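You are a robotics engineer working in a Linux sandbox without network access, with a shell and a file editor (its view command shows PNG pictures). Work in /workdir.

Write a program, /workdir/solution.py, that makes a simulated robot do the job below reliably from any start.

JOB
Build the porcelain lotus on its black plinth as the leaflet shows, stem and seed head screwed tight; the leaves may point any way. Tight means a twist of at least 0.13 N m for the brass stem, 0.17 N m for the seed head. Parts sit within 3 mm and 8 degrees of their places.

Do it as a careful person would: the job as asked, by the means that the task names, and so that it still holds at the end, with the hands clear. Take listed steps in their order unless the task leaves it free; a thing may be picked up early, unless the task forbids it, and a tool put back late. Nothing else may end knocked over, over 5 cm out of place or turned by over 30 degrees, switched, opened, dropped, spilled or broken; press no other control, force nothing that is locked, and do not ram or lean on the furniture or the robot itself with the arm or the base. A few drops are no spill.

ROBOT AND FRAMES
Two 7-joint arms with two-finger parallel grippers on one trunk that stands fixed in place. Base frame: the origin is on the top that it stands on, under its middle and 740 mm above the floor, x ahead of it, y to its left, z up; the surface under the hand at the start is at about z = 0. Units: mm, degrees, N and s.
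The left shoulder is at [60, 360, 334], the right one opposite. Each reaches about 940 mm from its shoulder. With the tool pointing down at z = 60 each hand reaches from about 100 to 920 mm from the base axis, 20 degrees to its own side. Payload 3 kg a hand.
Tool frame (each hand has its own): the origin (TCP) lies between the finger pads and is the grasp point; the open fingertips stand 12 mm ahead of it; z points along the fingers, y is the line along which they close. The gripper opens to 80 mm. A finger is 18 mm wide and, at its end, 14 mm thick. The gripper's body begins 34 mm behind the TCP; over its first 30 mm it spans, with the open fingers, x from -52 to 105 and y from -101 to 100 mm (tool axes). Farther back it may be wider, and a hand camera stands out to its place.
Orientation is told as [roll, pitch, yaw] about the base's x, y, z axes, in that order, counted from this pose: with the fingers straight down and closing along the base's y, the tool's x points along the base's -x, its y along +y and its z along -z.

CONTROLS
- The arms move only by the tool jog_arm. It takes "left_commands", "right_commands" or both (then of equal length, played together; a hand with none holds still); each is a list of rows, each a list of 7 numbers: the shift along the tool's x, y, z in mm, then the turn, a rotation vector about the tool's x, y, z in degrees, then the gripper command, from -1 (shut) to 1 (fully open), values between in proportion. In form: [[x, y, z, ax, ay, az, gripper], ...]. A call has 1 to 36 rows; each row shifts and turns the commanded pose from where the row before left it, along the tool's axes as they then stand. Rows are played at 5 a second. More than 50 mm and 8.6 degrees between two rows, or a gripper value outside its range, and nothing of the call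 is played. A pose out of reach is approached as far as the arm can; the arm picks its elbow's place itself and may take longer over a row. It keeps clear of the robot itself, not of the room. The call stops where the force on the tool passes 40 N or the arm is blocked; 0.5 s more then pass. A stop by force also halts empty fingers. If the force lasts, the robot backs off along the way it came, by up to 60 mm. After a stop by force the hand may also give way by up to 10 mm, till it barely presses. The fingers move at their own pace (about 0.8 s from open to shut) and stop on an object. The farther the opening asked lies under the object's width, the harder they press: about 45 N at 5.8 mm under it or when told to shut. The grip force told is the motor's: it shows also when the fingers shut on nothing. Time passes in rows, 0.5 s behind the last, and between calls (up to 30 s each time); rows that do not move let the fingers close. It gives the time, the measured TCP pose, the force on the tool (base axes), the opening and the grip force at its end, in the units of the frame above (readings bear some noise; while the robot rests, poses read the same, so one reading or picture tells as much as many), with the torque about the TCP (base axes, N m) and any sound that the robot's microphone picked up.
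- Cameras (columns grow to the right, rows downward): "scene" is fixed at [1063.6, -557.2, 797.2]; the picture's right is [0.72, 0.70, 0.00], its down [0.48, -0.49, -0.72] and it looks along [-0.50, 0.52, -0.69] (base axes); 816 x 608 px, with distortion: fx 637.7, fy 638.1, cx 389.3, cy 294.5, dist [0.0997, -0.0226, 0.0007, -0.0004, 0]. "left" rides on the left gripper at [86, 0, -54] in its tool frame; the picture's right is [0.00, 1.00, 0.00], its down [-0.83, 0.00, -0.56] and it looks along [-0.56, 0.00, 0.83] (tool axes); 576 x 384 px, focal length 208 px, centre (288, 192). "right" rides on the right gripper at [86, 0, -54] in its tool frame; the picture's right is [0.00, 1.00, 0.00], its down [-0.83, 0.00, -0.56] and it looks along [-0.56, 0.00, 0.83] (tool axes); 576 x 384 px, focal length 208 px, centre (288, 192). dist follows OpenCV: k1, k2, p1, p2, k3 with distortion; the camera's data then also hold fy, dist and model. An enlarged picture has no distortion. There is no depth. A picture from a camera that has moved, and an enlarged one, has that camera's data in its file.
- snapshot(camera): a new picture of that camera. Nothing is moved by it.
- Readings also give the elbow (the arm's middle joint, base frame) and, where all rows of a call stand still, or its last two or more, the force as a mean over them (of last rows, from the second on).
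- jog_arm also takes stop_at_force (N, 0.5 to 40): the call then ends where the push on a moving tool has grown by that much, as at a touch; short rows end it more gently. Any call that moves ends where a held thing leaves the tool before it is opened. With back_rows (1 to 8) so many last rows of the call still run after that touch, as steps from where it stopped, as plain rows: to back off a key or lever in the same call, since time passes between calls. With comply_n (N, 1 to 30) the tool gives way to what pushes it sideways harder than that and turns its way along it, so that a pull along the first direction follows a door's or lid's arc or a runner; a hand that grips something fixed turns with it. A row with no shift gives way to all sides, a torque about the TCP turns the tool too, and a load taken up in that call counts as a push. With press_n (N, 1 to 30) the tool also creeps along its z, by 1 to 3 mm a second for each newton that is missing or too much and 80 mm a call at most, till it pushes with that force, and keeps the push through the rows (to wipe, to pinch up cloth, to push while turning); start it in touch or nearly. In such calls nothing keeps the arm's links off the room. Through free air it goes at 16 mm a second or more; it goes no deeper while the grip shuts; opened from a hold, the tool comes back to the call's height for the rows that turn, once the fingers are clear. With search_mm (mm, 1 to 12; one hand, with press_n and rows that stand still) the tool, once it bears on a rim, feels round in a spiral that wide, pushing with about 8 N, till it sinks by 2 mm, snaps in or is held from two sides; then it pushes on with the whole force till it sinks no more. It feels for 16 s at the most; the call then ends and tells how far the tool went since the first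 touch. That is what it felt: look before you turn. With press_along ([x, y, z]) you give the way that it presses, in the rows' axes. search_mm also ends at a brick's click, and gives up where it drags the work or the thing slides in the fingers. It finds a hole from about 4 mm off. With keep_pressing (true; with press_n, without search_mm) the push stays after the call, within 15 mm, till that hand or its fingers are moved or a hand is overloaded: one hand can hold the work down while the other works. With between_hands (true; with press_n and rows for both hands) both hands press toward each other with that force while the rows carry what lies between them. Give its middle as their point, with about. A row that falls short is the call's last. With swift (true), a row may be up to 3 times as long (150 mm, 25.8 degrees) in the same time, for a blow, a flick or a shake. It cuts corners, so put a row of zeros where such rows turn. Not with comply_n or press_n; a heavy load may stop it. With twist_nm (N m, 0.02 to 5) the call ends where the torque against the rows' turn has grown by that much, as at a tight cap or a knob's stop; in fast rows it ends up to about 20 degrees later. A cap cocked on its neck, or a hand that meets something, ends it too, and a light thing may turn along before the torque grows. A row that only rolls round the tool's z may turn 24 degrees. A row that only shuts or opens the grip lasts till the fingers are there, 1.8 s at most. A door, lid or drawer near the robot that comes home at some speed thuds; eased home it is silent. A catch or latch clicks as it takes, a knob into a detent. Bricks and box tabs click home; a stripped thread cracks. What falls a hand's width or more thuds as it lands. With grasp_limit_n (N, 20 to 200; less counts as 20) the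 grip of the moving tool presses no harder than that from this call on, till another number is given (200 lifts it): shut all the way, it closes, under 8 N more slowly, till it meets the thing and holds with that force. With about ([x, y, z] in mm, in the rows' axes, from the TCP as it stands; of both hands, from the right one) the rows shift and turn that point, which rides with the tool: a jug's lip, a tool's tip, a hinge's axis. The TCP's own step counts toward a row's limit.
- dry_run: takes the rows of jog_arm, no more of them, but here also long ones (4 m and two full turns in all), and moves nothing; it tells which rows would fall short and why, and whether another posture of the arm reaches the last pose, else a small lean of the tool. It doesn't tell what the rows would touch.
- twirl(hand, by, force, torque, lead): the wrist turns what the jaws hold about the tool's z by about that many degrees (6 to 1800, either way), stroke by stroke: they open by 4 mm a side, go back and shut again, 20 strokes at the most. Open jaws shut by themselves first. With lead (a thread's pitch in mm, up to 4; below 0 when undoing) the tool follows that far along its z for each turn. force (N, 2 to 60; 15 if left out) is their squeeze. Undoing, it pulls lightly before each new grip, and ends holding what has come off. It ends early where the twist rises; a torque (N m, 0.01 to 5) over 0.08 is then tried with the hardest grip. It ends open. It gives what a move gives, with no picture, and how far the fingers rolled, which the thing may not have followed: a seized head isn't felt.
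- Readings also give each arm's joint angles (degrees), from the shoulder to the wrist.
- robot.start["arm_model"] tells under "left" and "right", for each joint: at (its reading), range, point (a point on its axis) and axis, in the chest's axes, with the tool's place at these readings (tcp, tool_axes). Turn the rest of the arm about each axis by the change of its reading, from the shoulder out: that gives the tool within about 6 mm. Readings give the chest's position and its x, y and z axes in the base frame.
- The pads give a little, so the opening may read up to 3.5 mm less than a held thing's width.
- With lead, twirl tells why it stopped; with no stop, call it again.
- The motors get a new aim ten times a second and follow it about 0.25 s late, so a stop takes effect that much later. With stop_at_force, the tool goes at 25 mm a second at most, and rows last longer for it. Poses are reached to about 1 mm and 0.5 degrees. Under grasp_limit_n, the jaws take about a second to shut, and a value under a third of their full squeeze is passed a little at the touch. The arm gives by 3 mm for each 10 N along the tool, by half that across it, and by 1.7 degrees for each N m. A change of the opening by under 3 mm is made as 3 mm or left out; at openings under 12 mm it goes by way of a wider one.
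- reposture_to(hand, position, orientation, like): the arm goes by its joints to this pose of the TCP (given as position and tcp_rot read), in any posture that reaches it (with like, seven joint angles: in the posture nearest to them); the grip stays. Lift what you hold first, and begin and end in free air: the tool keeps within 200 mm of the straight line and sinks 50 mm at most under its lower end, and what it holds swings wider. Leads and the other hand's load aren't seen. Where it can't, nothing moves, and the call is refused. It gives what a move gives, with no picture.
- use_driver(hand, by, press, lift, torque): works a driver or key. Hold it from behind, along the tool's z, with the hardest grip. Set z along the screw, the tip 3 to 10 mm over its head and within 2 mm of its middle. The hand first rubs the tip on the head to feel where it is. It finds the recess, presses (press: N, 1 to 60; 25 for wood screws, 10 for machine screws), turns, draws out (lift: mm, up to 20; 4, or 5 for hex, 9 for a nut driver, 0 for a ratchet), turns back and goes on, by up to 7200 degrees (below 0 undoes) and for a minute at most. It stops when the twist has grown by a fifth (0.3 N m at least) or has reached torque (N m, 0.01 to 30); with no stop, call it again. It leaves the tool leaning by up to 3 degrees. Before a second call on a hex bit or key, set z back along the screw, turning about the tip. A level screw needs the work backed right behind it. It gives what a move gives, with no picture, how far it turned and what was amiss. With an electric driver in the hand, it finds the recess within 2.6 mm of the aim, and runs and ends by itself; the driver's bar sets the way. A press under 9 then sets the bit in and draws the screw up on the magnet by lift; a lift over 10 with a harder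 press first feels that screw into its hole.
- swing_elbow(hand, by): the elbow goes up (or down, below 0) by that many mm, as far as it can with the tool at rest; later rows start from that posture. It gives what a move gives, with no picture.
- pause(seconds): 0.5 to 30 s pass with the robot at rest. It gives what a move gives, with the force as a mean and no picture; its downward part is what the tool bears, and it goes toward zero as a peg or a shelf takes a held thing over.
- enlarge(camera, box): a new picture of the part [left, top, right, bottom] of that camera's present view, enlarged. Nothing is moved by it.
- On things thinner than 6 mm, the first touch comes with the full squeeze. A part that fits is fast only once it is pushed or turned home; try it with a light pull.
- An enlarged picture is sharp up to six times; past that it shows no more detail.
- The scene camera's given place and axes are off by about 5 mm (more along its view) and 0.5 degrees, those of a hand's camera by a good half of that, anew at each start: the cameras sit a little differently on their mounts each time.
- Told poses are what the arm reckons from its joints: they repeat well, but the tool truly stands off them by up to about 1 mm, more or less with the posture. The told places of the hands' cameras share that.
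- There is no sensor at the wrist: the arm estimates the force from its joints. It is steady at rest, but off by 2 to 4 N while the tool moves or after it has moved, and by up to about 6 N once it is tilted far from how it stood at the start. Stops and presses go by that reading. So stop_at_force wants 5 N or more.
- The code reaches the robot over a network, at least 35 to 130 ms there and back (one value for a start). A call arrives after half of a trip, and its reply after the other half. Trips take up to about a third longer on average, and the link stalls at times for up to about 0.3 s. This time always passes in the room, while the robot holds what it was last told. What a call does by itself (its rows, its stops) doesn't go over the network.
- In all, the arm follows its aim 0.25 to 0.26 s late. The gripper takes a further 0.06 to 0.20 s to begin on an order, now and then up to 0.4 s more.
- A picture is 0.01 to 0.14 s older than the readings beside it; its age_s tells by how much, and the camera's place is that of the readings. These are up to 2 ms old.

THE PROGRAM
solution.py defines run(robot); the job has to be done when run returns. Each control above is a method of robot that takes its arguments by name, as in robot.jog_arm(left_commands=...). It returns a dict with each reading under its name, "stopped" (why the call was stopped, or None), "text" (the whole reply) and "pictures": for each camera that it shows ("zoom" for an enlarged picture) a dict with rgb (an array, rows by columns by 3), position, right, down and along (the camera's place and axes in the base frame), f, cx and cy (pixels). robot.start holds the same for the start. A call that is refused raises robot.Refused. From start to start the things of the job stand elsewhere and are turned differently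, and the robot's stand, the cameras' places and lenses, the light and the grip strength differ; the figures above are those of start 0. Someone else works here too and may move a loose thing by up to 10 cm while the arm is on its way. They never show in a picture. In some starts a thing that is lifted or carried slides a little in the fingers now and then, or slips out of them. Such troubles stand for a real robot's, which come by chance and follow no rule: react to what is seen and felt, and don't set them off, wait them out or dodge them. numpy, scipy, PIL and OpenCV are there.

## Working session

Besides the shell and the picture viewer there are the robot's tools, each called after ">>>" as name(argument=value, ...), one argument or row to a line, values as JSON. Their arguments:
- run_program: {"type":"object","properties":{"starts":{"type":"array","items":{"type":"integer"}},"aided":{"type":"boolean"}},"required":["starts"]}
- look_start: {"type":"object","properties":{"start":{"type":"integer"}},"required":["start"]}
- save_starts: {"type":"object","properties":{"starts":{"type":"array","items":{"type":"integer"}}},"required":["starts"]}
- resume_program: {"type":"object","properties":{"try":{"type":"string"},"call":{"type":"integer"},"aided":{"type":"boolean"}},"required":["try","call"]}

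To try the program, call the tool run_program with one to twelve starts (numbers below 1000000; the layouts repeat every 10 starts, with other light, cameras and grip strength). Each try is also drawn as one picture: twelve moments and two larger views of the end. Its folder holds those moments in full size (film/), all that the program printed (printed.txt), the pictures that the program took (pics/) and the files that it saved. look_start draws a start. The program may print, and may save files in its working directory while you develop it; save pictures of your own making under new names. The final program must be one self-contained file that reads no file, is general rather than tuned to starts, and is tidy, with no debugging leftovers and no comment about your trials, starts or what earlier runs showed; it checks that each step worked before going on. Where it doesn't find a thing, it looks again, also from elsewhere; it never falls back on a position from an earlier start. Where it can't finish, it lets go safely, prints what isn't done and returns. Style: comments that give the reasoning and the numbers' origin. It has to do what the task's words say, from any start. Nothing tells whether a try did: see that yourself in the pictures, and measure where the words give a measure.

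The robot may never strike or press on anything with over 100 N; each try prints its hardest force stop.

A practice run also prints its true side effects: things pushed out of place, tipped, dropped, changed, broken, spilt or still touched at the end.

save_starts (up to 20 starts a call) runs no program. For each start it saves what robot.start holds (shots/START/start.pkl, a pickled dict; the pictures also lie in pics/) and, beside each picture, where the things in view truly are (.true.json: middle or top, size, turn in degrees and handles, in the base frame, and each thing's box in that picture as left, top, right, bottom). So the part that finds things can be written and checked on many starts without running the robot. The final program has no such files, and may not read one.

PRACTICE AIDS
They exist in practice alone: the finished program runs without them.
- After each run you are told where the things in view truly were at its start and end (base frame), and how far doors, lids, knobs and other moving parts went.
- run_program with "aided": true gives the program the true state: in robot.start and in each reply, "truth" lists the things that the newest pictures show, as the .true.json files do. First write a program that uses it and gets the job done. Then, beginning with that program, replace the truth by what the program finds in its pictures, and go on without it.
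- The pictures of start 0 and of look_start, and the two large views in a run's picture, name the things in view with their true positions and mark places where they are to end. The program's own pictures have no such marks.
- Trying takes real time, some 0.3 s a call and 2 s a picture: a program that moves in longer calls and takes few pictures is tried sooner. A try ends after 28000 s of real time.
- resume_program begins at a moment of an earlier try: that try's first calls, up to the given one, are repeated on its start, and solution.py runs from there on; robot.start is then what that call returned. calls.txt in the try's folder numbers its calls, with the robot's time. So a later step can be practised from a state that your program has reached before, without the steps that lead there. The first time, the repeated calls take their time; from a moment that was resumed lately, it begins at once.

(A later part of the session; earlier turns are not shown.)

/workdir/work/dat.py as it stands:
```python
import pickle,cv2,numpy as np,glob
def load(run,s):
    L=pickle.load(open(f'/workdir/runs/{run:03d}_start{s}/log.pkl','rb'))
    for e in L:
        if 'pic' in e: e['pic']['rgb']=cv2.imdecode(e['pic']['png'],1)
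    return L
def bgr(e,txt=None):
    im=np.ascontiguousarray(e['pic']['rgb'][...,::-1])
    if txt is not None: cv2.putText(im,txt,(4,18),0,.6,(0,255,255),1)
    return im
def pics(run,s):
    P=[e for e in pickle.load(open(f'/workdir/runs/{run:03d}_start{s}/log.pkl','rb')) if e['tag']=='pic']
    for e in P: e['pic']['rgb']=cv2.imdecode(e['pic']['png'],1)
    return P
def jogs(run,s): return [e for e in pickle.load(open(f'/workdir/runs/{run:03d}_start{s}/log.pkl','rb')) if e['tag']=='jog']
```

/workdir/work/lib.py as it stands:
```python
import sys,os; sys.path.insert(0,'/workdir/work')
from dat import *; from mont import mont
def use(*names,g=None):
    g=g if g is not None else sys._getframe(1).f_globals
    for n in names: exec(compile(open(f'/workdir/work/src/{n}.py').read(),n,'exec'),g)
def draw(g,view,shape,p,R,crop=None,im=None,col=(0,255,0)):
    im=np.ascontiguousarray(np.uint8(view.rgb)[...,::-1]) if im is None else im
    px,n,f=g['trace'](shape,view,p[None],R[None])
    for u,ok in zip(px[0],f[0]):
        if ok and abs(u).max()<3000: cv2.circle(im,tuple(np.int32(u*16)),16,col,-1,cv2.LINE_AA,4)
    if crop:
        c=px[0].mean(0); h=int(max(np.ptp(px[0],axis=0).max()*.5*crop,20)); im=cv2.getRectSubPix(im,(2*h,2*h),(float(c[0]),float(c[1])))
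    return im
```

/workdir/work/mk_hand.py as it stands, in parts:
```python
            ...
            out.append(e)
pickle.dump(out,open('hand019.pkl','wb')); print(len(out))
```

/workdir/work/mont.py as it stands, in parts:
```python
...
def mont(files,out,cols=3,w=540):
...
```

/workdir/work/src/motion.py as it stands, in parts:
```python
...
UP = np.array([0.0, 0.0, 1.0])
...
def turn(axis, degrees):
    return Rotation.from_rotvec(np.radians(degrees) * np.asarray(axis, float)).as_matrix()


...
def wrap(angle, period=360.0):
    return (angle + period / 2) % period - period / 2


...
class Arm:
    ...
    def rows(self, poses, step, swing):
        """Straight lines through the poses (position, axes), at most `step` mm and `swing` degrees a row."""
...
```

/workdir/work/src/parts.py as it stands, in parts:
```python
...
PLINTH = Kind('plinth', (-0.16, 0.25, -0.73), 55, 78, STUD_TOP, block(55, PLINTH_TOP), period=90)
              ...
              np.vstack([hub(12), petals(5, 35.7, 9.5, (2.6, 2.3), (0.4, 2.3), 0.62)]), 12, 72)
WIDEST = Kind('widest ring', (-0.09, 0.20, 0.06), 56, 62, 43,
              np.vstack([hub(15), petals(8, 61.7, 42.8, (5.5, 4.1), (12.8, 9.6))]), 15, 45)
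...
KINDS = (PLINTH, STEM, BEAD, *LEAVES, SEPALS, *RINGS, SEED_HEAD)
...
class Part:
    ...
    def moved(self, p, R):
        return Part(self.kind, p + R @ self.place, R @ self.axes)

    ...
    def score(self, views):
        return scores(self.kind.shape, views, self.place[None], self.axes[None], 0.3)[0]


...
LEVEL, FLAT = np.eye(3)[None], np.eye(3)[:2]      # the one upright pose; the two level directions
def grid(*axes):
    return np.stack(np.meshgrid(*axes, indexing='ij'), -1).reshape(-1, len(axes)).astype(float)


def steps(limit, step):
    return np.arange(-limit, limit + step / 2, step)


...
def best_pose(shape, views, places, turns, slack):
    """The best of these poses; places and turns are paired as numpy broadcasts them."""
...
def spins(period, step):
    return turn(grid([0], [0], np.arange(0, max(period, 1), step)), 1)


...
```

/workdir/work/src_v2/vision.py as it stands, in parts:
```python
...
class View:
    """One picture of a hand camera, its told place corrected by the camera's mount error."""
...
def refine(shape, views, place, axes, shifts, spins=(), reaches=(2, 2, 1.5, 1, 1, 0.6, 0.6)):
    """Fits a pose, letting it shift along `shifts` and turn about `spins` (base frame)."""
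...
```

```bash
cd /workdir/work; cat > t_h2.py <<'E'
from lib import *
use('motion','vision','parts','hand')
D=pickle.load(open('hand019.pkl','rb')); ims=[]
for e in D:
    if e['picked'][0]=='widest ring':
        e['pic']['rgb']=cv2.imdecode(e['pic']['png'],1); v=View(e['pic'],e['mount'])
        was=Part(WIDEST,*e['picked'][1:]).moved(e['p'],e['R'])
        im=draw(globals(),v,WIDEST.shape,was.place,was.axes); cv2.putText(im,f"{e['s']} {e['n']} w{e['width']}",(4,22),0,.8,(0,255,255),2); ims.append(im)
mont([ims[i] for i in (0,1,2,3,9,10)],'a.png',3,480)
E
python3 t_h2.py; grep -v "turn \|fit_plinth\|look_at" ../runs/019_start40/log.txt | awk '/== 7/,/== 8/' | cut -c1-170;  grep -v "turn \|fit_plinth\|look_at" ../runs/019_start48/log.txt | awk '/== 7/,/== 8/' | cut -c1-170
```

```text
[ 517.1] == 7 widest ring elbows [[184.0, -590.9, 529.0], [165.9, 356.8, 643.0]]
[ 524.5]   #90 recognise widest ring at [364.   352.56  20.  ] 0.81 widest ring [370.83 352.44  10.  ] ax [-0.   0.  57.3] yaw 2.3 TRUE [371.0, 353.0, 32.0] yaw -42.0 til
[ 524.5]   grasp left [370.83 352.44  30.5 ] (np.float64(0.0), array([-0., -0.,  0.]))
[ 528.5]   #91 line_up 0.68 widest ring [370.6  353.03  10.  ] ax [-0.   0.  57.3] yaw 2.0 TRUE [371.0, 353.0, 32.0] yaw -42.0 tilt 0
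[ 537.8]     picked widest ring [-0.04  0.07 20.4 ] ax [  0.1  -0.2 -57.3] yaw -124.9 w 16.8 30.8
[ 540.6] SETBACK in look_in_hand the widest ring slipped out
[ 546.0] ALL inspect lotus_plin:21/80/0 stem_bead:120/-28/4 large_lotu:68/3/5 stem_bead:88/-109/4 small_lotu:101/3/5 stem_bead:55/92/0 sepal_ring:135/-171/4 widest_pet:22
[ 546.0]   #92 inspect 0.19 widest ring [461.57 -34.15 149.36] ax [ 0.   0.  57.3] yaw 44.0 TRUE [605.0, -62.0, 22.0] yaw -108.0 tilt 0
[ 550.2] ALL inspect lotus_plin:21/80/0 stem_bead:120/-28/4 large_lotu:68/3/5 stem_bead:88/-109/4 small_lotu:101/3/5 stem_bead:55/92/0 sepal_ring:135/-171/4 widest_pet:22
[ 550.2]   #93 inspect 0.19 widest ring [462.45 -28.73 134.53] ax [ 0.   0.  57.3] yaw 44.6 TRUE [605.0, -62.0, 22.0] yaw -108.0 tilt 0
[ 558.0]   #98 recognise widest ring at [606.  -53.3  20. ] 0.76 widest ring [604.69 -60.48   0.  ] ax [-0.  -0.  57.3] yaw 27.5 TRUE [605.0, -62.0, 22.0] yaw -108.0 tilt
[ 558.0]   grasp right [604.69 -60.48  20.5 ] (np.float64(190.0), array([-0.,  0.,  0.]))
[ 565.8]   #99 line_up 0.70 widest ring [605.86 -61.74   0.  ] ax [-0.  -0.  57.3] yaw 27.4 TRUE [605.0, -62.0, 22.0] yaw -108.0 tilt 0
[ 575.0]     picked widest ring [ 0.27  0.07 20.3 ] ax [  0.1  -0.2 -57.3] yaw 70.5 w 16.8 30.9
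[ 579.9]   #100 look_in_hand 0.15 widest ring [520.88  -6.96 240.5 ] ax [-2.05 -0.41 57.26] yaw -144.4 TRUE [524.0, -6.0, 249.0] yaw 84.0 tilt 46
[ 579.9] SETBACK in look_in_hand the widest ring cannot be made out in the hand
[ 589.5]    jog put_back right stopped in row 1 (right hand): the force on the tool changed [] [] [605.7, -61.1, 25.7] [-0.1, -1.9, 0.6] 16.8
[ 599.9] ALL inspect lotus_plin:21/80/0 stem_bead:120/-19/4 large_lotu:68/26/5 stem_bead:88/-93/4 small_lotu:102/15/4 stem_bead:55/92/0 sepal_ring:135/-161/4 widest_pet:2
[ 599.9]   #101 inspect 0.22 widest ring [461.05 -28.48 133.91] ax [ 0.   0.  57.3] yaw 2.9 TRUE [604.0, -61.0, 22.0] yaw -116.0 tilt 0
[ 603.5] ALL inspect lotus_plin:21/80/0 stem_bead:120/-19/4 large_lotu:68/26/5 stem_bead:88/-93/4 small_lotu:102/15/4 stem_bead:55/92/0 sepal_ring:135/-161/4 widest_pet:2
[ 603.5]   #102 inspect 0.19 widest ring [460.8  -33.79 144.72] ax [ 0.   0.  57.3] yaw 42.9 TRUE [604.0, -61.0, 22.0] yaw -116.0 tilt 0
[ 611.1]   #107 recognise widest ring at [604.   -54.03  20.  ] 0.80 widest ring [604.3  -59.71   0.  ] ax [-0.  -0.  57.3] yaw 19.4 TRUE [604.0, -61.0, 22.0] yaw -116.0 
[ 611.1]   grasp right [604.3  -59.71  20.5 ] (np.float64(190.0), array([-0.,  0.,  0.]))
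[ 618.9]   #108 line_up 0.70 widest ring [604.89 -61.34   0.  ] ax [-0.  -0.  57.3] yaw 19.8 TRUE [604.0, -61.0, 22.0] yaw -116.0 tilt 0
[ 627.2]     picked widest ring [ 0.11  0.14 20.4 ] ax [  0.3   -0.4  -57.29] yaw 83.8 w 16.8 30.7
[ 633.1]   #109 look_in_hand 0.59 widest ring [516.69 -47.56 230.29] ax [-2.5   0.79 57.24] yaw 169.8 TRUE [515.0, -47.0, 251.0] yaw 34.0 tilt 0
[ 633.1]     held widest ring [-1.49 -0.11 24.19] ax [  2.66  -0.03 -57.24] yaw -173.7 w 16.8
[ 634.5]   #110 post [461.4  -30.93   0.  ] plinth [459.13 -26.43   0.  ]
[ 636.0]   #111 look_in_hand 0.57 widest ring [460.89 -31.82 222.55] ax [-2.99  2.07 57.18] yaw 168.9 TRUE [459.0, -31.0, 243.0] yaw 34.0 tilt 0
[ 636.0]     held widest ring [-1.52 -0.38 23.98] ax [  3.53   0.67 -57.18] yaw -150.2 w 16.8
[ 641.9]   threaded base [461.51 -30.59 155.57] lowest 156.2 tcp [461.4 -30.5 179.6] (np.float64(-18.723045091054374), array([ 0.8,  3.3, -0. ])) [-0.4, -1.7, -0.4]
[ 646.8] ALL inspect lotus_plin:21/80/0 stem_bead:120/-18/4 large_lotu:68/25/4 stem_bead:88/-94/4 small_lotu:101/16/4 stem_bead:55/92/0 sepal_ring:135/-160/4 widest_pet:1
[ 646.8]   #112 inspect 0.50 widest ring [461.82 -28.41 140.91] ax [ 0.   0.  57.3] yaw 34.8 TRUE [462.0, -30.0, 162.0] yaw 35.0 tilt 4
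[ 646.8] == 8 wide ring elbows [[189.1, -603.9, 508.8], [167.0, 360.0, 643.0]]
[ 830.5] == 7 widest ring elbows [[109.9, -333.9, 655.8], [164.0, 358.0, 643.0]]
[ 837.7]   #120 recognise widest ring at [420.   383.45  20.  ] 0.86 widest ring [423.73 381.55  10.  ] ax [-0.  -0.  57.3] yaw 7.9 TRUE [424.0, 381.0, 32.0] yaw 98.0 til
[ 837.7]   grasp left [423.73 381.55  30.5 ] (np.float64(0.0), array([ 0., -0.,  0.]))
[ 841.6]   #121 line_up 0.70 widest ring [423.15 380.8   10.  ] ax [-0.  -0.  57.3] yaw 7.8 TRUE [424.0, 381.0, 32.0] yaw 98.0 tilt 0
[ 850.6]     picked widest ring [-0.44 -0.04 21.4 ] ax [ -0.3    0.1  -57.29] yaw -28.8 w 16.8 40.6
[ 853.7]   #122 look_in_hand 0.54 widest ring [496.65 -12.59 229.95] ax [-1.88  1.12 57.25] yaw -11.3 TRUE [496.0, -12.0, 250.0] yaw 80.0 tilt 0
[ 853.7]     held widest ring [-1.64 -0.11 24.63] ax [  1.96   0.61 -57.26] yaw 33.1 w 16.8
[ 855.8]   #123 post [437.88   4.98   0.  ] plinth [436.91   6.49   0.  ]
[ 857.3]   #124 look_in_hand 0.25 widest ring [426.34  10.   225.53] ax [20.93 -6.46 52.95] yaw -11.6 TRUE [439.0, 5.0, 162.0] yaw 66.0 tilt 4
[ 857.3] SETBACK in look_in_hand the widest ring cannot be made out in the hand
[ 858.3]    jog put_back left stopped in row 1 (left hand): the held thing left the tool;  [] [] [436.1, 6.7, 249.9] [-1.1, -1.4, -1.3] 0.0
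[ 858.3] SETBACK in put_back the left hand did not get through: stopped in row 1 (left hand): the held thing left the tool; the commanded pose is now the measured one
[ 858.3] END
```

View /workdir/work/a.png

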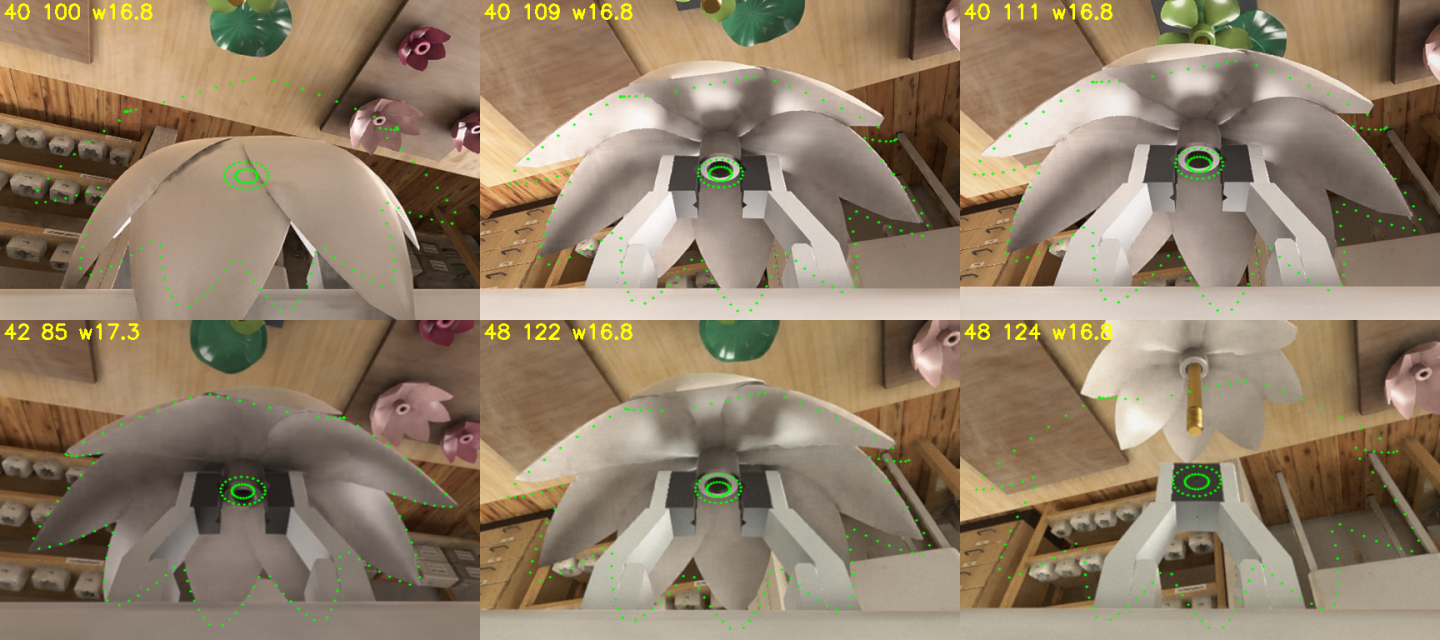

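```bash
cd /workdir; for s in 40 42 43 44 48; do echo $s; grep -A3 "picked .* ring" runs/019_start$s/log.txt | grep "picked\|held" | sed 's/ax \[.*\] yaw [-0-9.]*//' | cut -c10-90 | paste - - ; done; grep -il "widest\|ring" runs/00*/printed.txt runs/01[0-3]*/printed.txt
```

```text
40
    picked sepal ring [-0.18 -0.06 18.5 ]  w 16.8 31.0	    held sepal ring [-0.36 -0.02 17.22]  w 16.8
    picked widest ring [-0.04  0.07 20.4 ]  w 16.8 30.8	    picked widest ring [ 0.27  0.07 20.3 ]  w 16.8 30.9
    picked widest ring [ 0.11  0.14 20.4 ]  w 16.8 30.7	    held widest ring [-1.49 -0.11 24.19]  w 16.8
    picked wide ring [ 0.8   0.07 20.7 ]  w 17.2 30.9	    held wide ring [ 0.35 -0.08 20.16]  w 17.2
    picked narrow ring [-0.48 -0.12 22.5 ]  w 16.4 31.0	    held narrow ring [-1.83  0.15 20.93]  w 16.4
    picked smallest ring [-0.24 -0.18 25.9 ]  w 56.9 17.5	    held smallest ring [-1.48  0.57 24.87]  w 56.9
42
    picked sepal ring [-0.06  0.06 17.9 ]  w 16.9 27.0	    held sepal ring [-0.59 -0.02 17.3 ]  w 16.9
    picked widest ring [ 0.27  0.07 20.1 ]  w 17.3 26.6	    held widest ring [ 0.18 -0.36 19.62]  w 17.3
    picked wide ring [-0.03 -0.11 20.3 ]  w 16.9 26.9	    held wide ring [-1.12 -0.33 20.53]  w 16.9
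    picked narrow ring [-0.3   0.08 23.2 ]  w 16.6 27.0	    held narrow ring [-1.48  0.31 21.88]  w 16.6
    picked smallest ring [-0.3  -0.09 26.1 ]  w 56.9 16.5	    held smallest ring [-0.71  0.81 24.88]  w 56.9
43
    picked sepal ring [ 0.5 -0.  18.2]  w 16.3 25.5	    held sepal ring [ 0.28 -0.07 16.87]  w 16.3
    picked widest ring [-0.63  0.   20.2 ]  w 17.1 25.3	    held widest ring [-1.45 -0.08 19.09]  w 17.1
    picked wide ring [-0.41 -0.   20.6 ]  w 16.7 25.6	    held wide ring [-1.2  -0.18 21.33]  w 16.7
    picked narrow ring [ 0.17 -0.05 22.67]  w 16.7 24.9	    held narrow ring [-0.8   0.36 22.84]  w 16.7
    picked smallest ring [ 0.16  0.05 26.4 ]  w 56.6 18.8	    held smallest ring [-0.63  0.96 26.21]  w 56.6
44
    picked sepal ring [ 0.16  0.03 17.2 ]  w 17.0 44.1	    held sepal ring [ 0.8  -0.21 16.15]  w 17.0
    picked widest ring [ 0.33  0.07 20.2 ]  w 17.0 44.3	    held widest ring [ 1.71 -0.25 19.39]  w 17.0
    picked wide ring [-0.95  0.14 20.7 ]  w 17.0 44.6	    held wide ring [-2.23  0.15 19.22]  w 17.0
    picked narrow ring [ 0.67 -0.   22.5 ]  w 16.5 43.8	    held narrow ring [ 0.65  0.34 21.48]  w 16.5
    picked smallest ring [-0.03 -0.   25.6 ]  w 56.8 21.7	    held smallest ring [-0.55  0.7  24.96]  w 56.8
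48
    picked sepal ring [ 0.92  0.03 18.41]  w 16.1 39.9	    held sepal ring [ 1.54 -0.23 18.86]  w 16.1
    picked widest ring [-0.44 -0.04 21.4 ]  w 16.8 40.6	    held widest ring [-1.64 -0.11 24.63]  w 16.8
runs/004_start4/printed.txt
runs/009_start4/printed.txt
runs/010_start4/printed.txt
```

```bash
cd /workdir; grep -i -A6 "widest" runs/009_start4/printed.txt | cut -c1-200 | head -40; grep -n -i "widest\|20.5\|22.5" runs/009_start4/solution.py | head -20; grep -n -i -B1 -A8 "widest" runs/004_start4/printed.txt | cut -c1-160 | head -40
```

```text
   TRUE widest petal ring [470.0, -11.0, 238.0] -63.0 0 [216.0, 260.0]
l [469.7, -10.6, 180.0] [469.9, -10.9, 179.5] [-0.1, 0.0, 0.0] F [1.9, 1.2, 1.4] T [-0.16, 0.12, -0.04] w 17.3 23.6 []
   TRUE widest petal ring [470.0, -11.0, 181.0] -63.0 0 [159.0, 203.0]
   TRUE brass stem [470.0, -11.0, 121.0] -166.0 0 [30.0, 211.0]
l grip [469.9, -10.8, 179.3] [-0.5, -0.3, 0.0] F [0.7, 0.3, 0.3] T [-0.13, 0.04, 0.08] w 25.3 0.1 []
   TRUE widest petal ring [470.0, -12.0, 162.0] -63.0 4 [135.0, 190.0]
l [615, 249, 30] [614.9, 248.9, 30.5] [0.0, 0.2, 0.3] F [0.6, 1.8, 1.1] T [-0.21, -0.06, 0.0] w 25.3 0.0 ["stopped in row 11 (left hand): the force on the tool changed by as much as was asked; the com
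l grip [614.9, 249.0, 30.5] [0.1, 0.2, 0.3] F [0.8, 2.1, 1.0] T [-0.21, -0.06, 0.0] w 17.2 24.2 []
   TRUE wide petal ring [470.0, -11.0, 234.0] 102.0 0 [214.0, 254.0]
l [469.7, -10.6, 180.0] [469.8, -10.0, 179.5] [0.3, -0.2, 0.0] F [0.8, 0.2, 1.0] T [-0.01, 0.02, -0.03] w 17.2 24.1 []
   TRUE wide petal ring [470.0, -10.0, 179.0] 102.0 1 [158.0, 199.0]
   TRUE brass stem [470.0, -11.0, 121.0] -166.0 0 [30.0, 211.0]
98:    put(L,[400,373],10,20,0,0,'widest','r1',180,0,w=26)
1:[{'name': 'lotus plinth', 'centre': [470.0, -10.0, 21.0], 'size': [110.0, 110.0, 41.0], 'yaw': 90.0, 'tilt': 0, 'foot_top_z': [0.0, 41.0]}, {'name': 'stem bea
2-right -> [ 450 -450  400] [449.2, -449.3, 399.5] [0.1, -0.1, 0.0] None [-0.8, -0.7, 1.3] 80.0 [-3.6, -29.0, -8.0, 137.2, -3.9, 71.5, -9.4]
3-left -> [480 100 330] [479.8, 99.4, 330.2] [0.2, 0.0, 0.0] None [1.9, 1.7, 0.1] 80.0 [4.9, -9.9, 26.0, 128.9, 4.8, 60.1, 28.2]
4-left -> [480 100 250] [479.9, 100.5, 249.4] [-0.7, 45.0, -0.8] None [2.1, -1.5, 1.5] 80.0 [3.6, 22.9, 23.3, 102.7, 11.1, 96.6, 25.3]
5-left -> [350 150 110] [349.1, 150.2, 110.2] [1.1, 80.0, 1.3] None [2.3, -0.6, 2.5] 80.0 [1.7, 40.6, 20.7, 114.2, 15.1, 102.4, 20.2]
6-left -> [480 100 250] [480.7, 99.5, 250.0] [0.4, 44.9, 0.6] None [2.0, 0.6, 0.0] 80.0 [4.6, 22.8, 22.4, 102.5, 11.3, 96.7, 26.1]
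7-left -> [480 200 250] [479.8, 201.3, 249.8] [-0.1, 0.2, -0.2] None [1.0, -0.7, -0.8] 80.0 [1.2, -10.9, 19.5, 143.4, 5.2, 47.1, 16.6]
8-left -> [486. 373. 130.] [486.0, 373.1, 129.9] [0.0, 0.0, 0.1] None [1.0, -1.0, -0.2] 80.0 [-9.3, 2.5, 7.5, 151.6, -0.9, 26.0, -1.0]
9-left -> [701. 249. 130.] [701.0, 247.9, 131.1] [0.1, 0.0, 0.1] None [0.8, -1.2, -0.8] 80.0 [0.3, 32.5, 10.6, 104.1, -8.3, 44.2, 15.2]
```

```bash
cd /workdir; grep -h "stopped in row" runs/008_start4/printed.txt runs/009_start4/printed.txt | cut -c1-130; sed -n 95,106p runs/009_start4/solution.py; cd work; cat > t_h3.py <<'E'
from lib import *
P=pics(19,42); 
ims=[bgr(P[n],str(n)) for n in range(len(P)) if P[n]['ctx'].endswith('line_up') and 'ring' in P[n]['step'][1]]
ims+=[bgr(P[n],str(n)) for n in range(len(P)) if P[n]['ctx'].endswith('inspect') and 'wide' in P[n]['step'][1]][:1]
mont(ims[:6],'a.png',3,520)
E
python3 t_h3.py
```

```text
r roll [469.7, -10.8, 184.8] [0.0, -0.3, 59.4] F [-2.1, -0.3, 1.8] T [0.29, -0.1, -0.3] w 7.9 23.9 ['stopped in row 2 (right hand)
r roll [469.7, -10.8, 184.8] [0.0, -0.3, 58.7] F [-2.1, -1.1, 1.5] T [0.1, -0.04, -0.14] w 7.9 23.8 ['stopped in row 2 (right hand
r roll [469.8, -10.7, 184.8] [0.0, -0.2, 48.5] F [0.9, -1.2, 0.6] T [0.25, 0.07, -0.21] w 8.0 24.5 ['stopped in row 7 (right hand)
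l [615, 249, 30] [614.9, 248.9, 30.5] [0.0, 0.2, 0.3] F [0.6, 1.8, 1.1] T [-0.21, -0.06, 0.0] w 25.3 0.0 ["stopped in row 11 (left
l [544.3, 454.0, 20.0] [544.6, 454.4, 22.3] [0.0, 0.1, 0.1] F [1.4, 0.4, 0.9] T [-0.1, -0.12, -0.06] w 25.2 0.0 ["stopped in row 1
l [469.7, -10.6, 185.0] [469.9, -10.5, 193.0] [0.2, 0.0, -0.2] F [1.5, 0.3, 1.0] T [-0.18, 0.17, -0.03] w 16.8 24.0 ["stopped in r
l [469.7, -10.6, 205.0] [469.9, -10.8, 212.7] [0.3, 0.1, 0.0] F [1.6, 1.0, 1.6] T [0.09, -0.06, -0.1] w 56.8 18.8 ["stopped in row
    a=np.radians(-69); P=np.array([425,-383])-3*np.array([np.cos(a),np.sin(a)])
    put(h,P,10,17.5,0,0,'sepal','se',180,0,w=26)
    b.move(h,[500,-300,300],D())
    put(L,[400,373],10,20,0,0,'widest','r1',180,0,w=26)
    put(L,[615,249],10,20,0,0,'wide p','r2',180,0,w=26)
    a=np.radians(98); P=np.array([544,456])-2*np.array([np.cos(a),np.sin(a)])
    put(L,P,0,20,0,0,'narrow','r3',185,0,w=24)
    put(L,[497,223],10,26,3,0,'smallest','r4',205,0,w=70,lim=20)
```

View /workdir/work/a.png

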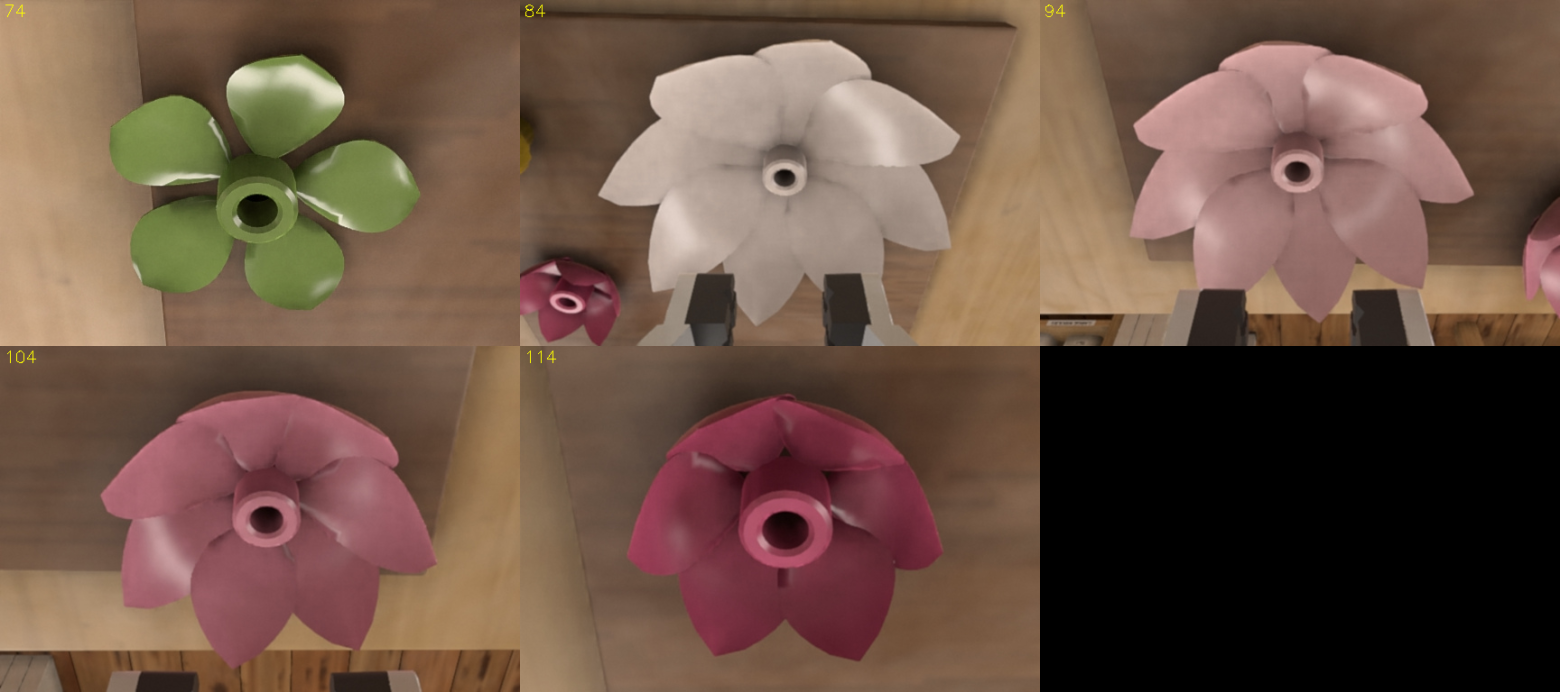

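```bash
cd /workdir/work; python3 - <<'E'
from dat import *
np.set_printoptions(suppress=True, precision=1, linewidth=200)
for e in jogs(19,43):
    if 2725<=e['clock']<=2800:
        r=e['r']; rows=np.array(e['rows'])
        if abs(rows[:,5].sum())>5: print(f"{e['clock']:6.1f}",round(rows[:,5].sum()),r['left_position'],r['left_tcp_rot'],r['left_force'],r['left_ft_torque'],r['left_width'],r['stopped'], r['right_force'])
E
grep -i "seed\|roll" ../runs/011_start4/printed.txt | tail -24 | cut -c1-140
```

```text
2730.0 268 [465.6, -17.8, 225.4] [-0.1, 0.5, 142.3] [2.6, -1.2, 0.7] [-0.37, 0.06, -0.23] 25.8 None [0.2, 1.6, 21.3]
2734.0 -268 [464.6, -17.3, 225.1] [-0.2, -0.2, 50.8] [0.9, -0.5, 0.9] [-0.15, 0.28, -0.19] 39.9 None [0.1, 1.9, 20.9]
2739.2 268 [465.4, -17.1, 224.8] [-0.1, 0.3, 142.8] [0.6, 0.9, 3.5] [-0.46, 0.17, 0.19] 26.2 None [0.2, 1.8, 21.3]
2743.4 -268 [465.3, -16.6, 224.4] [0.0, 0.0, 50.4] [1.1, 0.5, 0.7] [-0.29, 0.26, -0.21] 39.9 None [0.0, 1.8, 21.5]
2750.4 268 [465.1, -16.9, 224.9] [-0.1, 0.1, 142.9] [0.5, 0.2, 4.1] [-0.47, 0.1, -0.04] 25.8 None [0.3, 1.7, 21.3]
2754.4 -268 [465.0, -16.0, 223.9] [0.0, -0.1, 50.6] [-0.2, 1.3, 0.2] [-0.3, 0.05, -0.09] 39.9 None [0.3, 1.7, 20.9]
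2759.2 25 [465.5, -16.8, 225.0] [0.1, 0.1, 25.0] [-2.1, 4.0, 1.3] [-0.32, 0.05, 0.07] 25.5 None [0.3, 1.8, 21.6]
2761.3 -25 [464.9, -17.2, 224.6] [0.1, 0.0, 50.1] [0.5, -0.4, -0.1] [-0.17, 0.13, -0.2] 39.5 None [0.2, 1.6, 21.4]
2766.8 270 [465.3, -17.3, 225.0] [0.2, 0.2, 140.1] [-0.5, 1.1, 3.2] [-0.38, 0.08, 0.06] 25.8 None [0.3, 1.6, 21.0]
2770.8 -270 [465.1, -17.4, 224.9] [0.0, 0.1, 50.4] [-1.4, 0.6, 2.4] [-0.26, -0.12, -0.05] 39.5 None [0.3, 1.4, 21.8]
2775.8 25 [464.4, -16.8, 223.7] [-0.1, -0.4, 25.5] [6.0, -1.0, 0.9] [-0.28, 0.25, 0.22] 25.5 None [0.2, 1.4, 21.2]
2778.2 -25 [463.8, -17.0, 223.9] [0.0, -0.5, 50.4] [2.3, 1.4, 0.9] [-0.32, 0.31, -0.18] 39.5 None [0.1, 1.5, 21.4]
2783.2 25 [463.8, -17.7, 224.3] [-0.1, 0.0, 25.2] [-1.7, 4.4, 2.4] [-0.33, 0.11, 0.03] 26.2 None [0.3, 1.2, 21.4]
2785.2 -25 [464.9, -18.1, 224.6] [-0.1, 0.0, 50.2] [-0.7, 2.4, 1.3] [-0.36, 0.06, -0.14] 40.3 None [-0.1, 1.3, 21.1]
2788.6 25 [465.7, -16.4, 224.0] [-0.1, 0.1, 25.8] [1.2, -2.3, 0.6] [-0.26, -0.02, 0.13] 25.8 None [0.1, 1.4, 21.4]
2790.6 -25 [465.5, -16.3, 224.1] [-0.1, 0.0, 50.1] [-0.3, 1.5, 0.0] [-0.34, 0.07, -0.09] 39.9 None [0.1, 1.5, 21.1]
2795.6 25 [465.2, -16.7, 223.3] [0.1, -0.1, 25.7] [0.3, 0.8, 0.6] [-0.4, 0.13, 0.27] 25.8 None [-0.1, 1.6, 21.3]
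2797.6 -25 [464.9, -16.8, 223.6] [0.1, -0.2, 50.0] [0.0, 1.3, 0.9] [-0.38, 0.01, -0.16] 39.9 None [0.1, 1.1, 21.1]
129.9 -0.06 []   [('lotu', 90), ('sepa', -67), ('wide', -66), ('wide', 98), ('narr', 93), ('smal', 78), ('bras', -166), ('seed', -33)]
119.7 -0.16 []   [('lotu', 90), ('sepa', -67), ('wide', -66), ('wide', 97), ('narr', 93), ('smal', 78), ('bras', -166), ('seed', -44)]
109.8 -0.23 []   [('lotu', 90), ('sepa', -67), ('wide', -66), ('wide', 97), ('narr', 92), ('smal', 77), ('bras', -166), ('seed', -53)]
100.0 -0.21 []   [('lotu', 90), ('sepa', -68), ('wide', -66), ('wide', 97), ('narr', 92), ('smal', 77), ('bras', -166), ('seed', -63)]
89.7 -0.26 []   [('lotu', 90), ('sepa', -68), ('wide', -66), ('wide', 97), ('narr', 91), ('smal', 76), ('bras', -166), ('seed', -73)]
80.0 -0.08 []   [('lotu', 90), ('sepa', -68), ('wide', -68), ('wide', 95), ('narr', 90), ('smal', 75), ('bras', -167), ('seed', -83)]
69.8 -0.22 []   [('lotu', 90), ('sepa', -69), ('wide', -68), ('wide', 95), ('narr', 89), ('smal', 74), ('bras', -167), ('seed', -93)]
60.0 -0.07 []   [('lotu', 90), ('sepa', -71), ('wide', -70), ('wide', 92), ('narr', 87), ('smal', 71), ('bras', -169), ('seed', -103)]
50.2 -0.13 []   [('lotu', 90), ('sepa', -73), ('wide', -73), ('wide', 90), ('narr', 84), ('smal', 68), ('bras', -171), ('seed', -113)]
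40.0 -0.07 []   [('lotu', 90), ('sepa', -74), ('wide', -75), ('wide', 88), ('narr', 82), ('smal', 66), ('bras', -172), ('seed', -123)]
29.9 -0.02 []   [('lotu', 90), ('sepa', -77), ('wide', -78), ('wide', 84), ('narr', 78), ('smal', 62), ('bras', -175), ('seed', -133)]
20.0 0.07 []   [('lotu', 90), ('sepa', -82), ('wide', -83), ('wide', 79), ('narr', 73), ('smal', 57), ('bras', -180), ('seed', -143)]
9.9 -0.02 []   [('lotu', 90), ('sepa', -82), ('wide', -84), ('wide', 78), ('narr', 72), ('smal', 55), ('bras', 180), ('seed', -153)]
0.0 -0.1 []   [('lotu', 90), ('sepa', -83), ('wide', -85), ('wide', 77), ('narr', 71), ('smal', 54), ('bras', 180), ('seed', -163)]
-10.0 -0.03 []   [('lotu', 90), ('sepa', -83), ('wide', -85), ('wide', 77), ('narr', 70), ('smal', 54), ('bras', 180), ('seed', -173)]
-19.8 0.05 []   [('lotu', 90), ('sepa', -83), ('wide', -85), ('wide', 76), ('narr', 70), ('smal', 53), ('bras', 180), ('seed', 178)]
-29.9 0.0 []   [('lotu', 90), ('sepa', -83), ('wide', -86), ('wide', 76), ('narr', 69), ('smal', 52), ('bras', 180), ('seed', 171)]
-40.1 -0.05 []   [('lotu', 90), ('sepa', -83), ('wide', -86), ('wide', 76), ('narr', 69), ('smal', 52), ('bras', 180), ('seed', 170)]
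-50.2 0.01 []   [('lotu', 90), ('sepa', -83), ('wide', -86), ('wide', 76), ('narr', 69), ('smal', 52), ('bras', 180), ('seed', 170)]
-59.7 0.15 []   [('lotu', 90), ('sepa', -83), ('wide', -86), ('wide', 75), ('narr', 69), ('smal', 52), ('bras', 180), ('seed', 168)]
```

```bash
cd /workdir/work; cp -r src src_v3; cat > mk_insp.py <<'E'
from lib import *
out=[]
for s in (40,41,42,43,44,46,47,48):
    for e in pics(19,s):
        if e['ctx'].endswith('side_view'):
            e=dict(e); e['s']=s; e['pic']=dict(e['pic']); del e['pic']['rgb']; out.append(e)
pickle.dump(out,open('insp019.pkl','wb')); print(len(out))
E
python3 mk_insp.py
cat > t_insp.py <<'E'
from lib import *
use('motion','vision','parts','hand')
np.set_printoptions(suppress=True, precision=1, linewidth=200)
N={'sepal ring': ('sepal',128), 'widest ring': ('widest',140),'wide ring': ('wide p',155), 'narrow ring': ('narrow',170), 'smallest ring': ('smallest',185)}
K={k.name:k for k in KINDS}
for e in pickle.load(open('insp019.pkl','rb')):
    if e['step'][1] not in N: continue
    kind=K[e['step'][1]]; nm,level=N[kind.name]
    e['pic']['rgb']=cv2.imdecode(e['pic']['png'],1); v=View(e['pic'],e['mount'])
    T=[t for t in e['truth'] if nm in t['name']]; pl=[t for t in e['truth'] if 'plinth' in t['name']][0]
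    if not T or T[0]['centre'][2]<100: continue
    t=T[0]
    pp,pa=refine(PLINTH.shape,[v],np.array(pl['centre'])*[1,1,0],turn(UP,pl['yaw']),FLAT,UP,(4,3,2,1.5,1,1))
    heights=np.arange(level-6,211,1.5); places=pp+grid(steps(1,1),[0],heights)[:,None]
    place,axes=best_pose(kind.shape[::2],[v],places,spins(kind.period,4),1.2)
    a=Part(kind,*refine(kind.shape,[v],place,axes,np.eye(3)[::2],UP))
    b=Part(kind,*refine(kind.shape,[v],a.place,a.axes,np.eye(3)[::2],np.eye(3)))
    print(e['s'],kind.name[:6],*[f"| z {q.place[2]-level:4.1f} yaw {wrap(q.yaw-t['yaw'],kind.period):4.1f} tilt {q.tilt:3.1f} s {q.score([v]):.2f}" for q in (a,b)], 'plinth',round(wrap(Part(PLINTH,pp,pa).yaw-pl['yaw'],90),1))
E
python3 t_insp.py
```

```text
82
40 sepal  | z -1.6 yaw  0.2 tilt 0.0 s 0.49 | z -0.9 yaw  1.5 tilt 2.9 s 0.55 plinth 0.1
40 widest | z  0.9 yaw -0.1 tilt 0.0 s 0.50 | z  0.4 yaw -0.0 tilt 2.4 s 0.57 plinth 0.0
40 wide r | z  0.5 yaw  0.9 tilt 0.0 s 0.54 | z  0.1 yaw  0.2 tilt 2.3 s 0.68 plinth -0.3
40 narrow | z  1.0 yaw  0.5 tilt 0.0 s 0.57 | z  1.0 yaw  0.5 tilt 1.4 s 0.56 plinth -0.2
42 sepal  | z  0.6 yaw -0.9 tilt 0.0 s 0.55 | z  0.4 yaw  0.6 tilt 2.7 s 0.59 plinth -0.4
42 widest | z  0.4 yaw  1.1 tilt 0.0 s 0.55 | z -0.4 yaw  0.2 tilt 1.8 s 0.59 plinth -0.6
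42 wide r | z  0.3 yaw  0.7 tilt 0.0 s 0.57 | z  0.3 yaw -0.3 tilt 1.3 s 0.57 plinth -0.7
42 narrow | z  1.4 yaw -0.1 tilt 0.0 s 0.50 | z  1.0 yaw -0.6 tilt 1.5 s 0.52 plinth -0.6
43 sepal  | z  0.9 yaw  0.6 tilt 0.0 s 0.55 | z  0.7 yaw  0.7 tilt 2.6 s 0.60 plinth -0.5
43 widest | z  0.3 yaw  2.6 tilt 0.0 s 0.50 | z -0.8 yaw  0.5 tilt 3.0 s 0.56 plinth 0.1
43 wide r | z  0.5 yaw  0.0 tilt 0.0 s 0.55 | z -0.2 yaw -0.4 tilt 1.6 s 0.60 plinth 0.0
43 narrow | z  1.0 yaw -0.1 tilt 0.0 s 0.45 | z  0.8 yaw  0.2 tilt 0.8 s 0.47 plinth 0.1
43 smalle | z -0.2 yaw  0.4 tilt 0.0 s 0.51 | z -0.6 yaw -0.0 tilt 0.6 s 0.51 plinth 0.0
44 sepal  | z  0.7 yaw -1.4 tilt 0.0 s 0.53 | z  0.8 yaw -0.3 tilt 4.4 s 0.61 plinth 0.4
44 widest | z  0.6 yaw  1.6 tilt 0.0 s 0.41 | z  0.5 yaw  0.1 tilt 2.2 s 0.48 plinth 0.4
44 wide r | z  0.3 yaw  0.1 tilt 0.0 s 0.56 | z -0.0 yaw -0.5 tilt 1.4 s 0.59 plinth 0.3
44 narrow | z  0.5 yaw  0.2 tilt 0.0 s 0.49 | z  1.1 yaw -1.2 tilt 1.1 s 0.50 plinth 0.3
48 sepal  | z  1.7 yaw  0.0 tilt 0.0 s 0.49 | z  1.4 yaw  0.9 tilt 2.7 s 0.51 plinth 0.0
```

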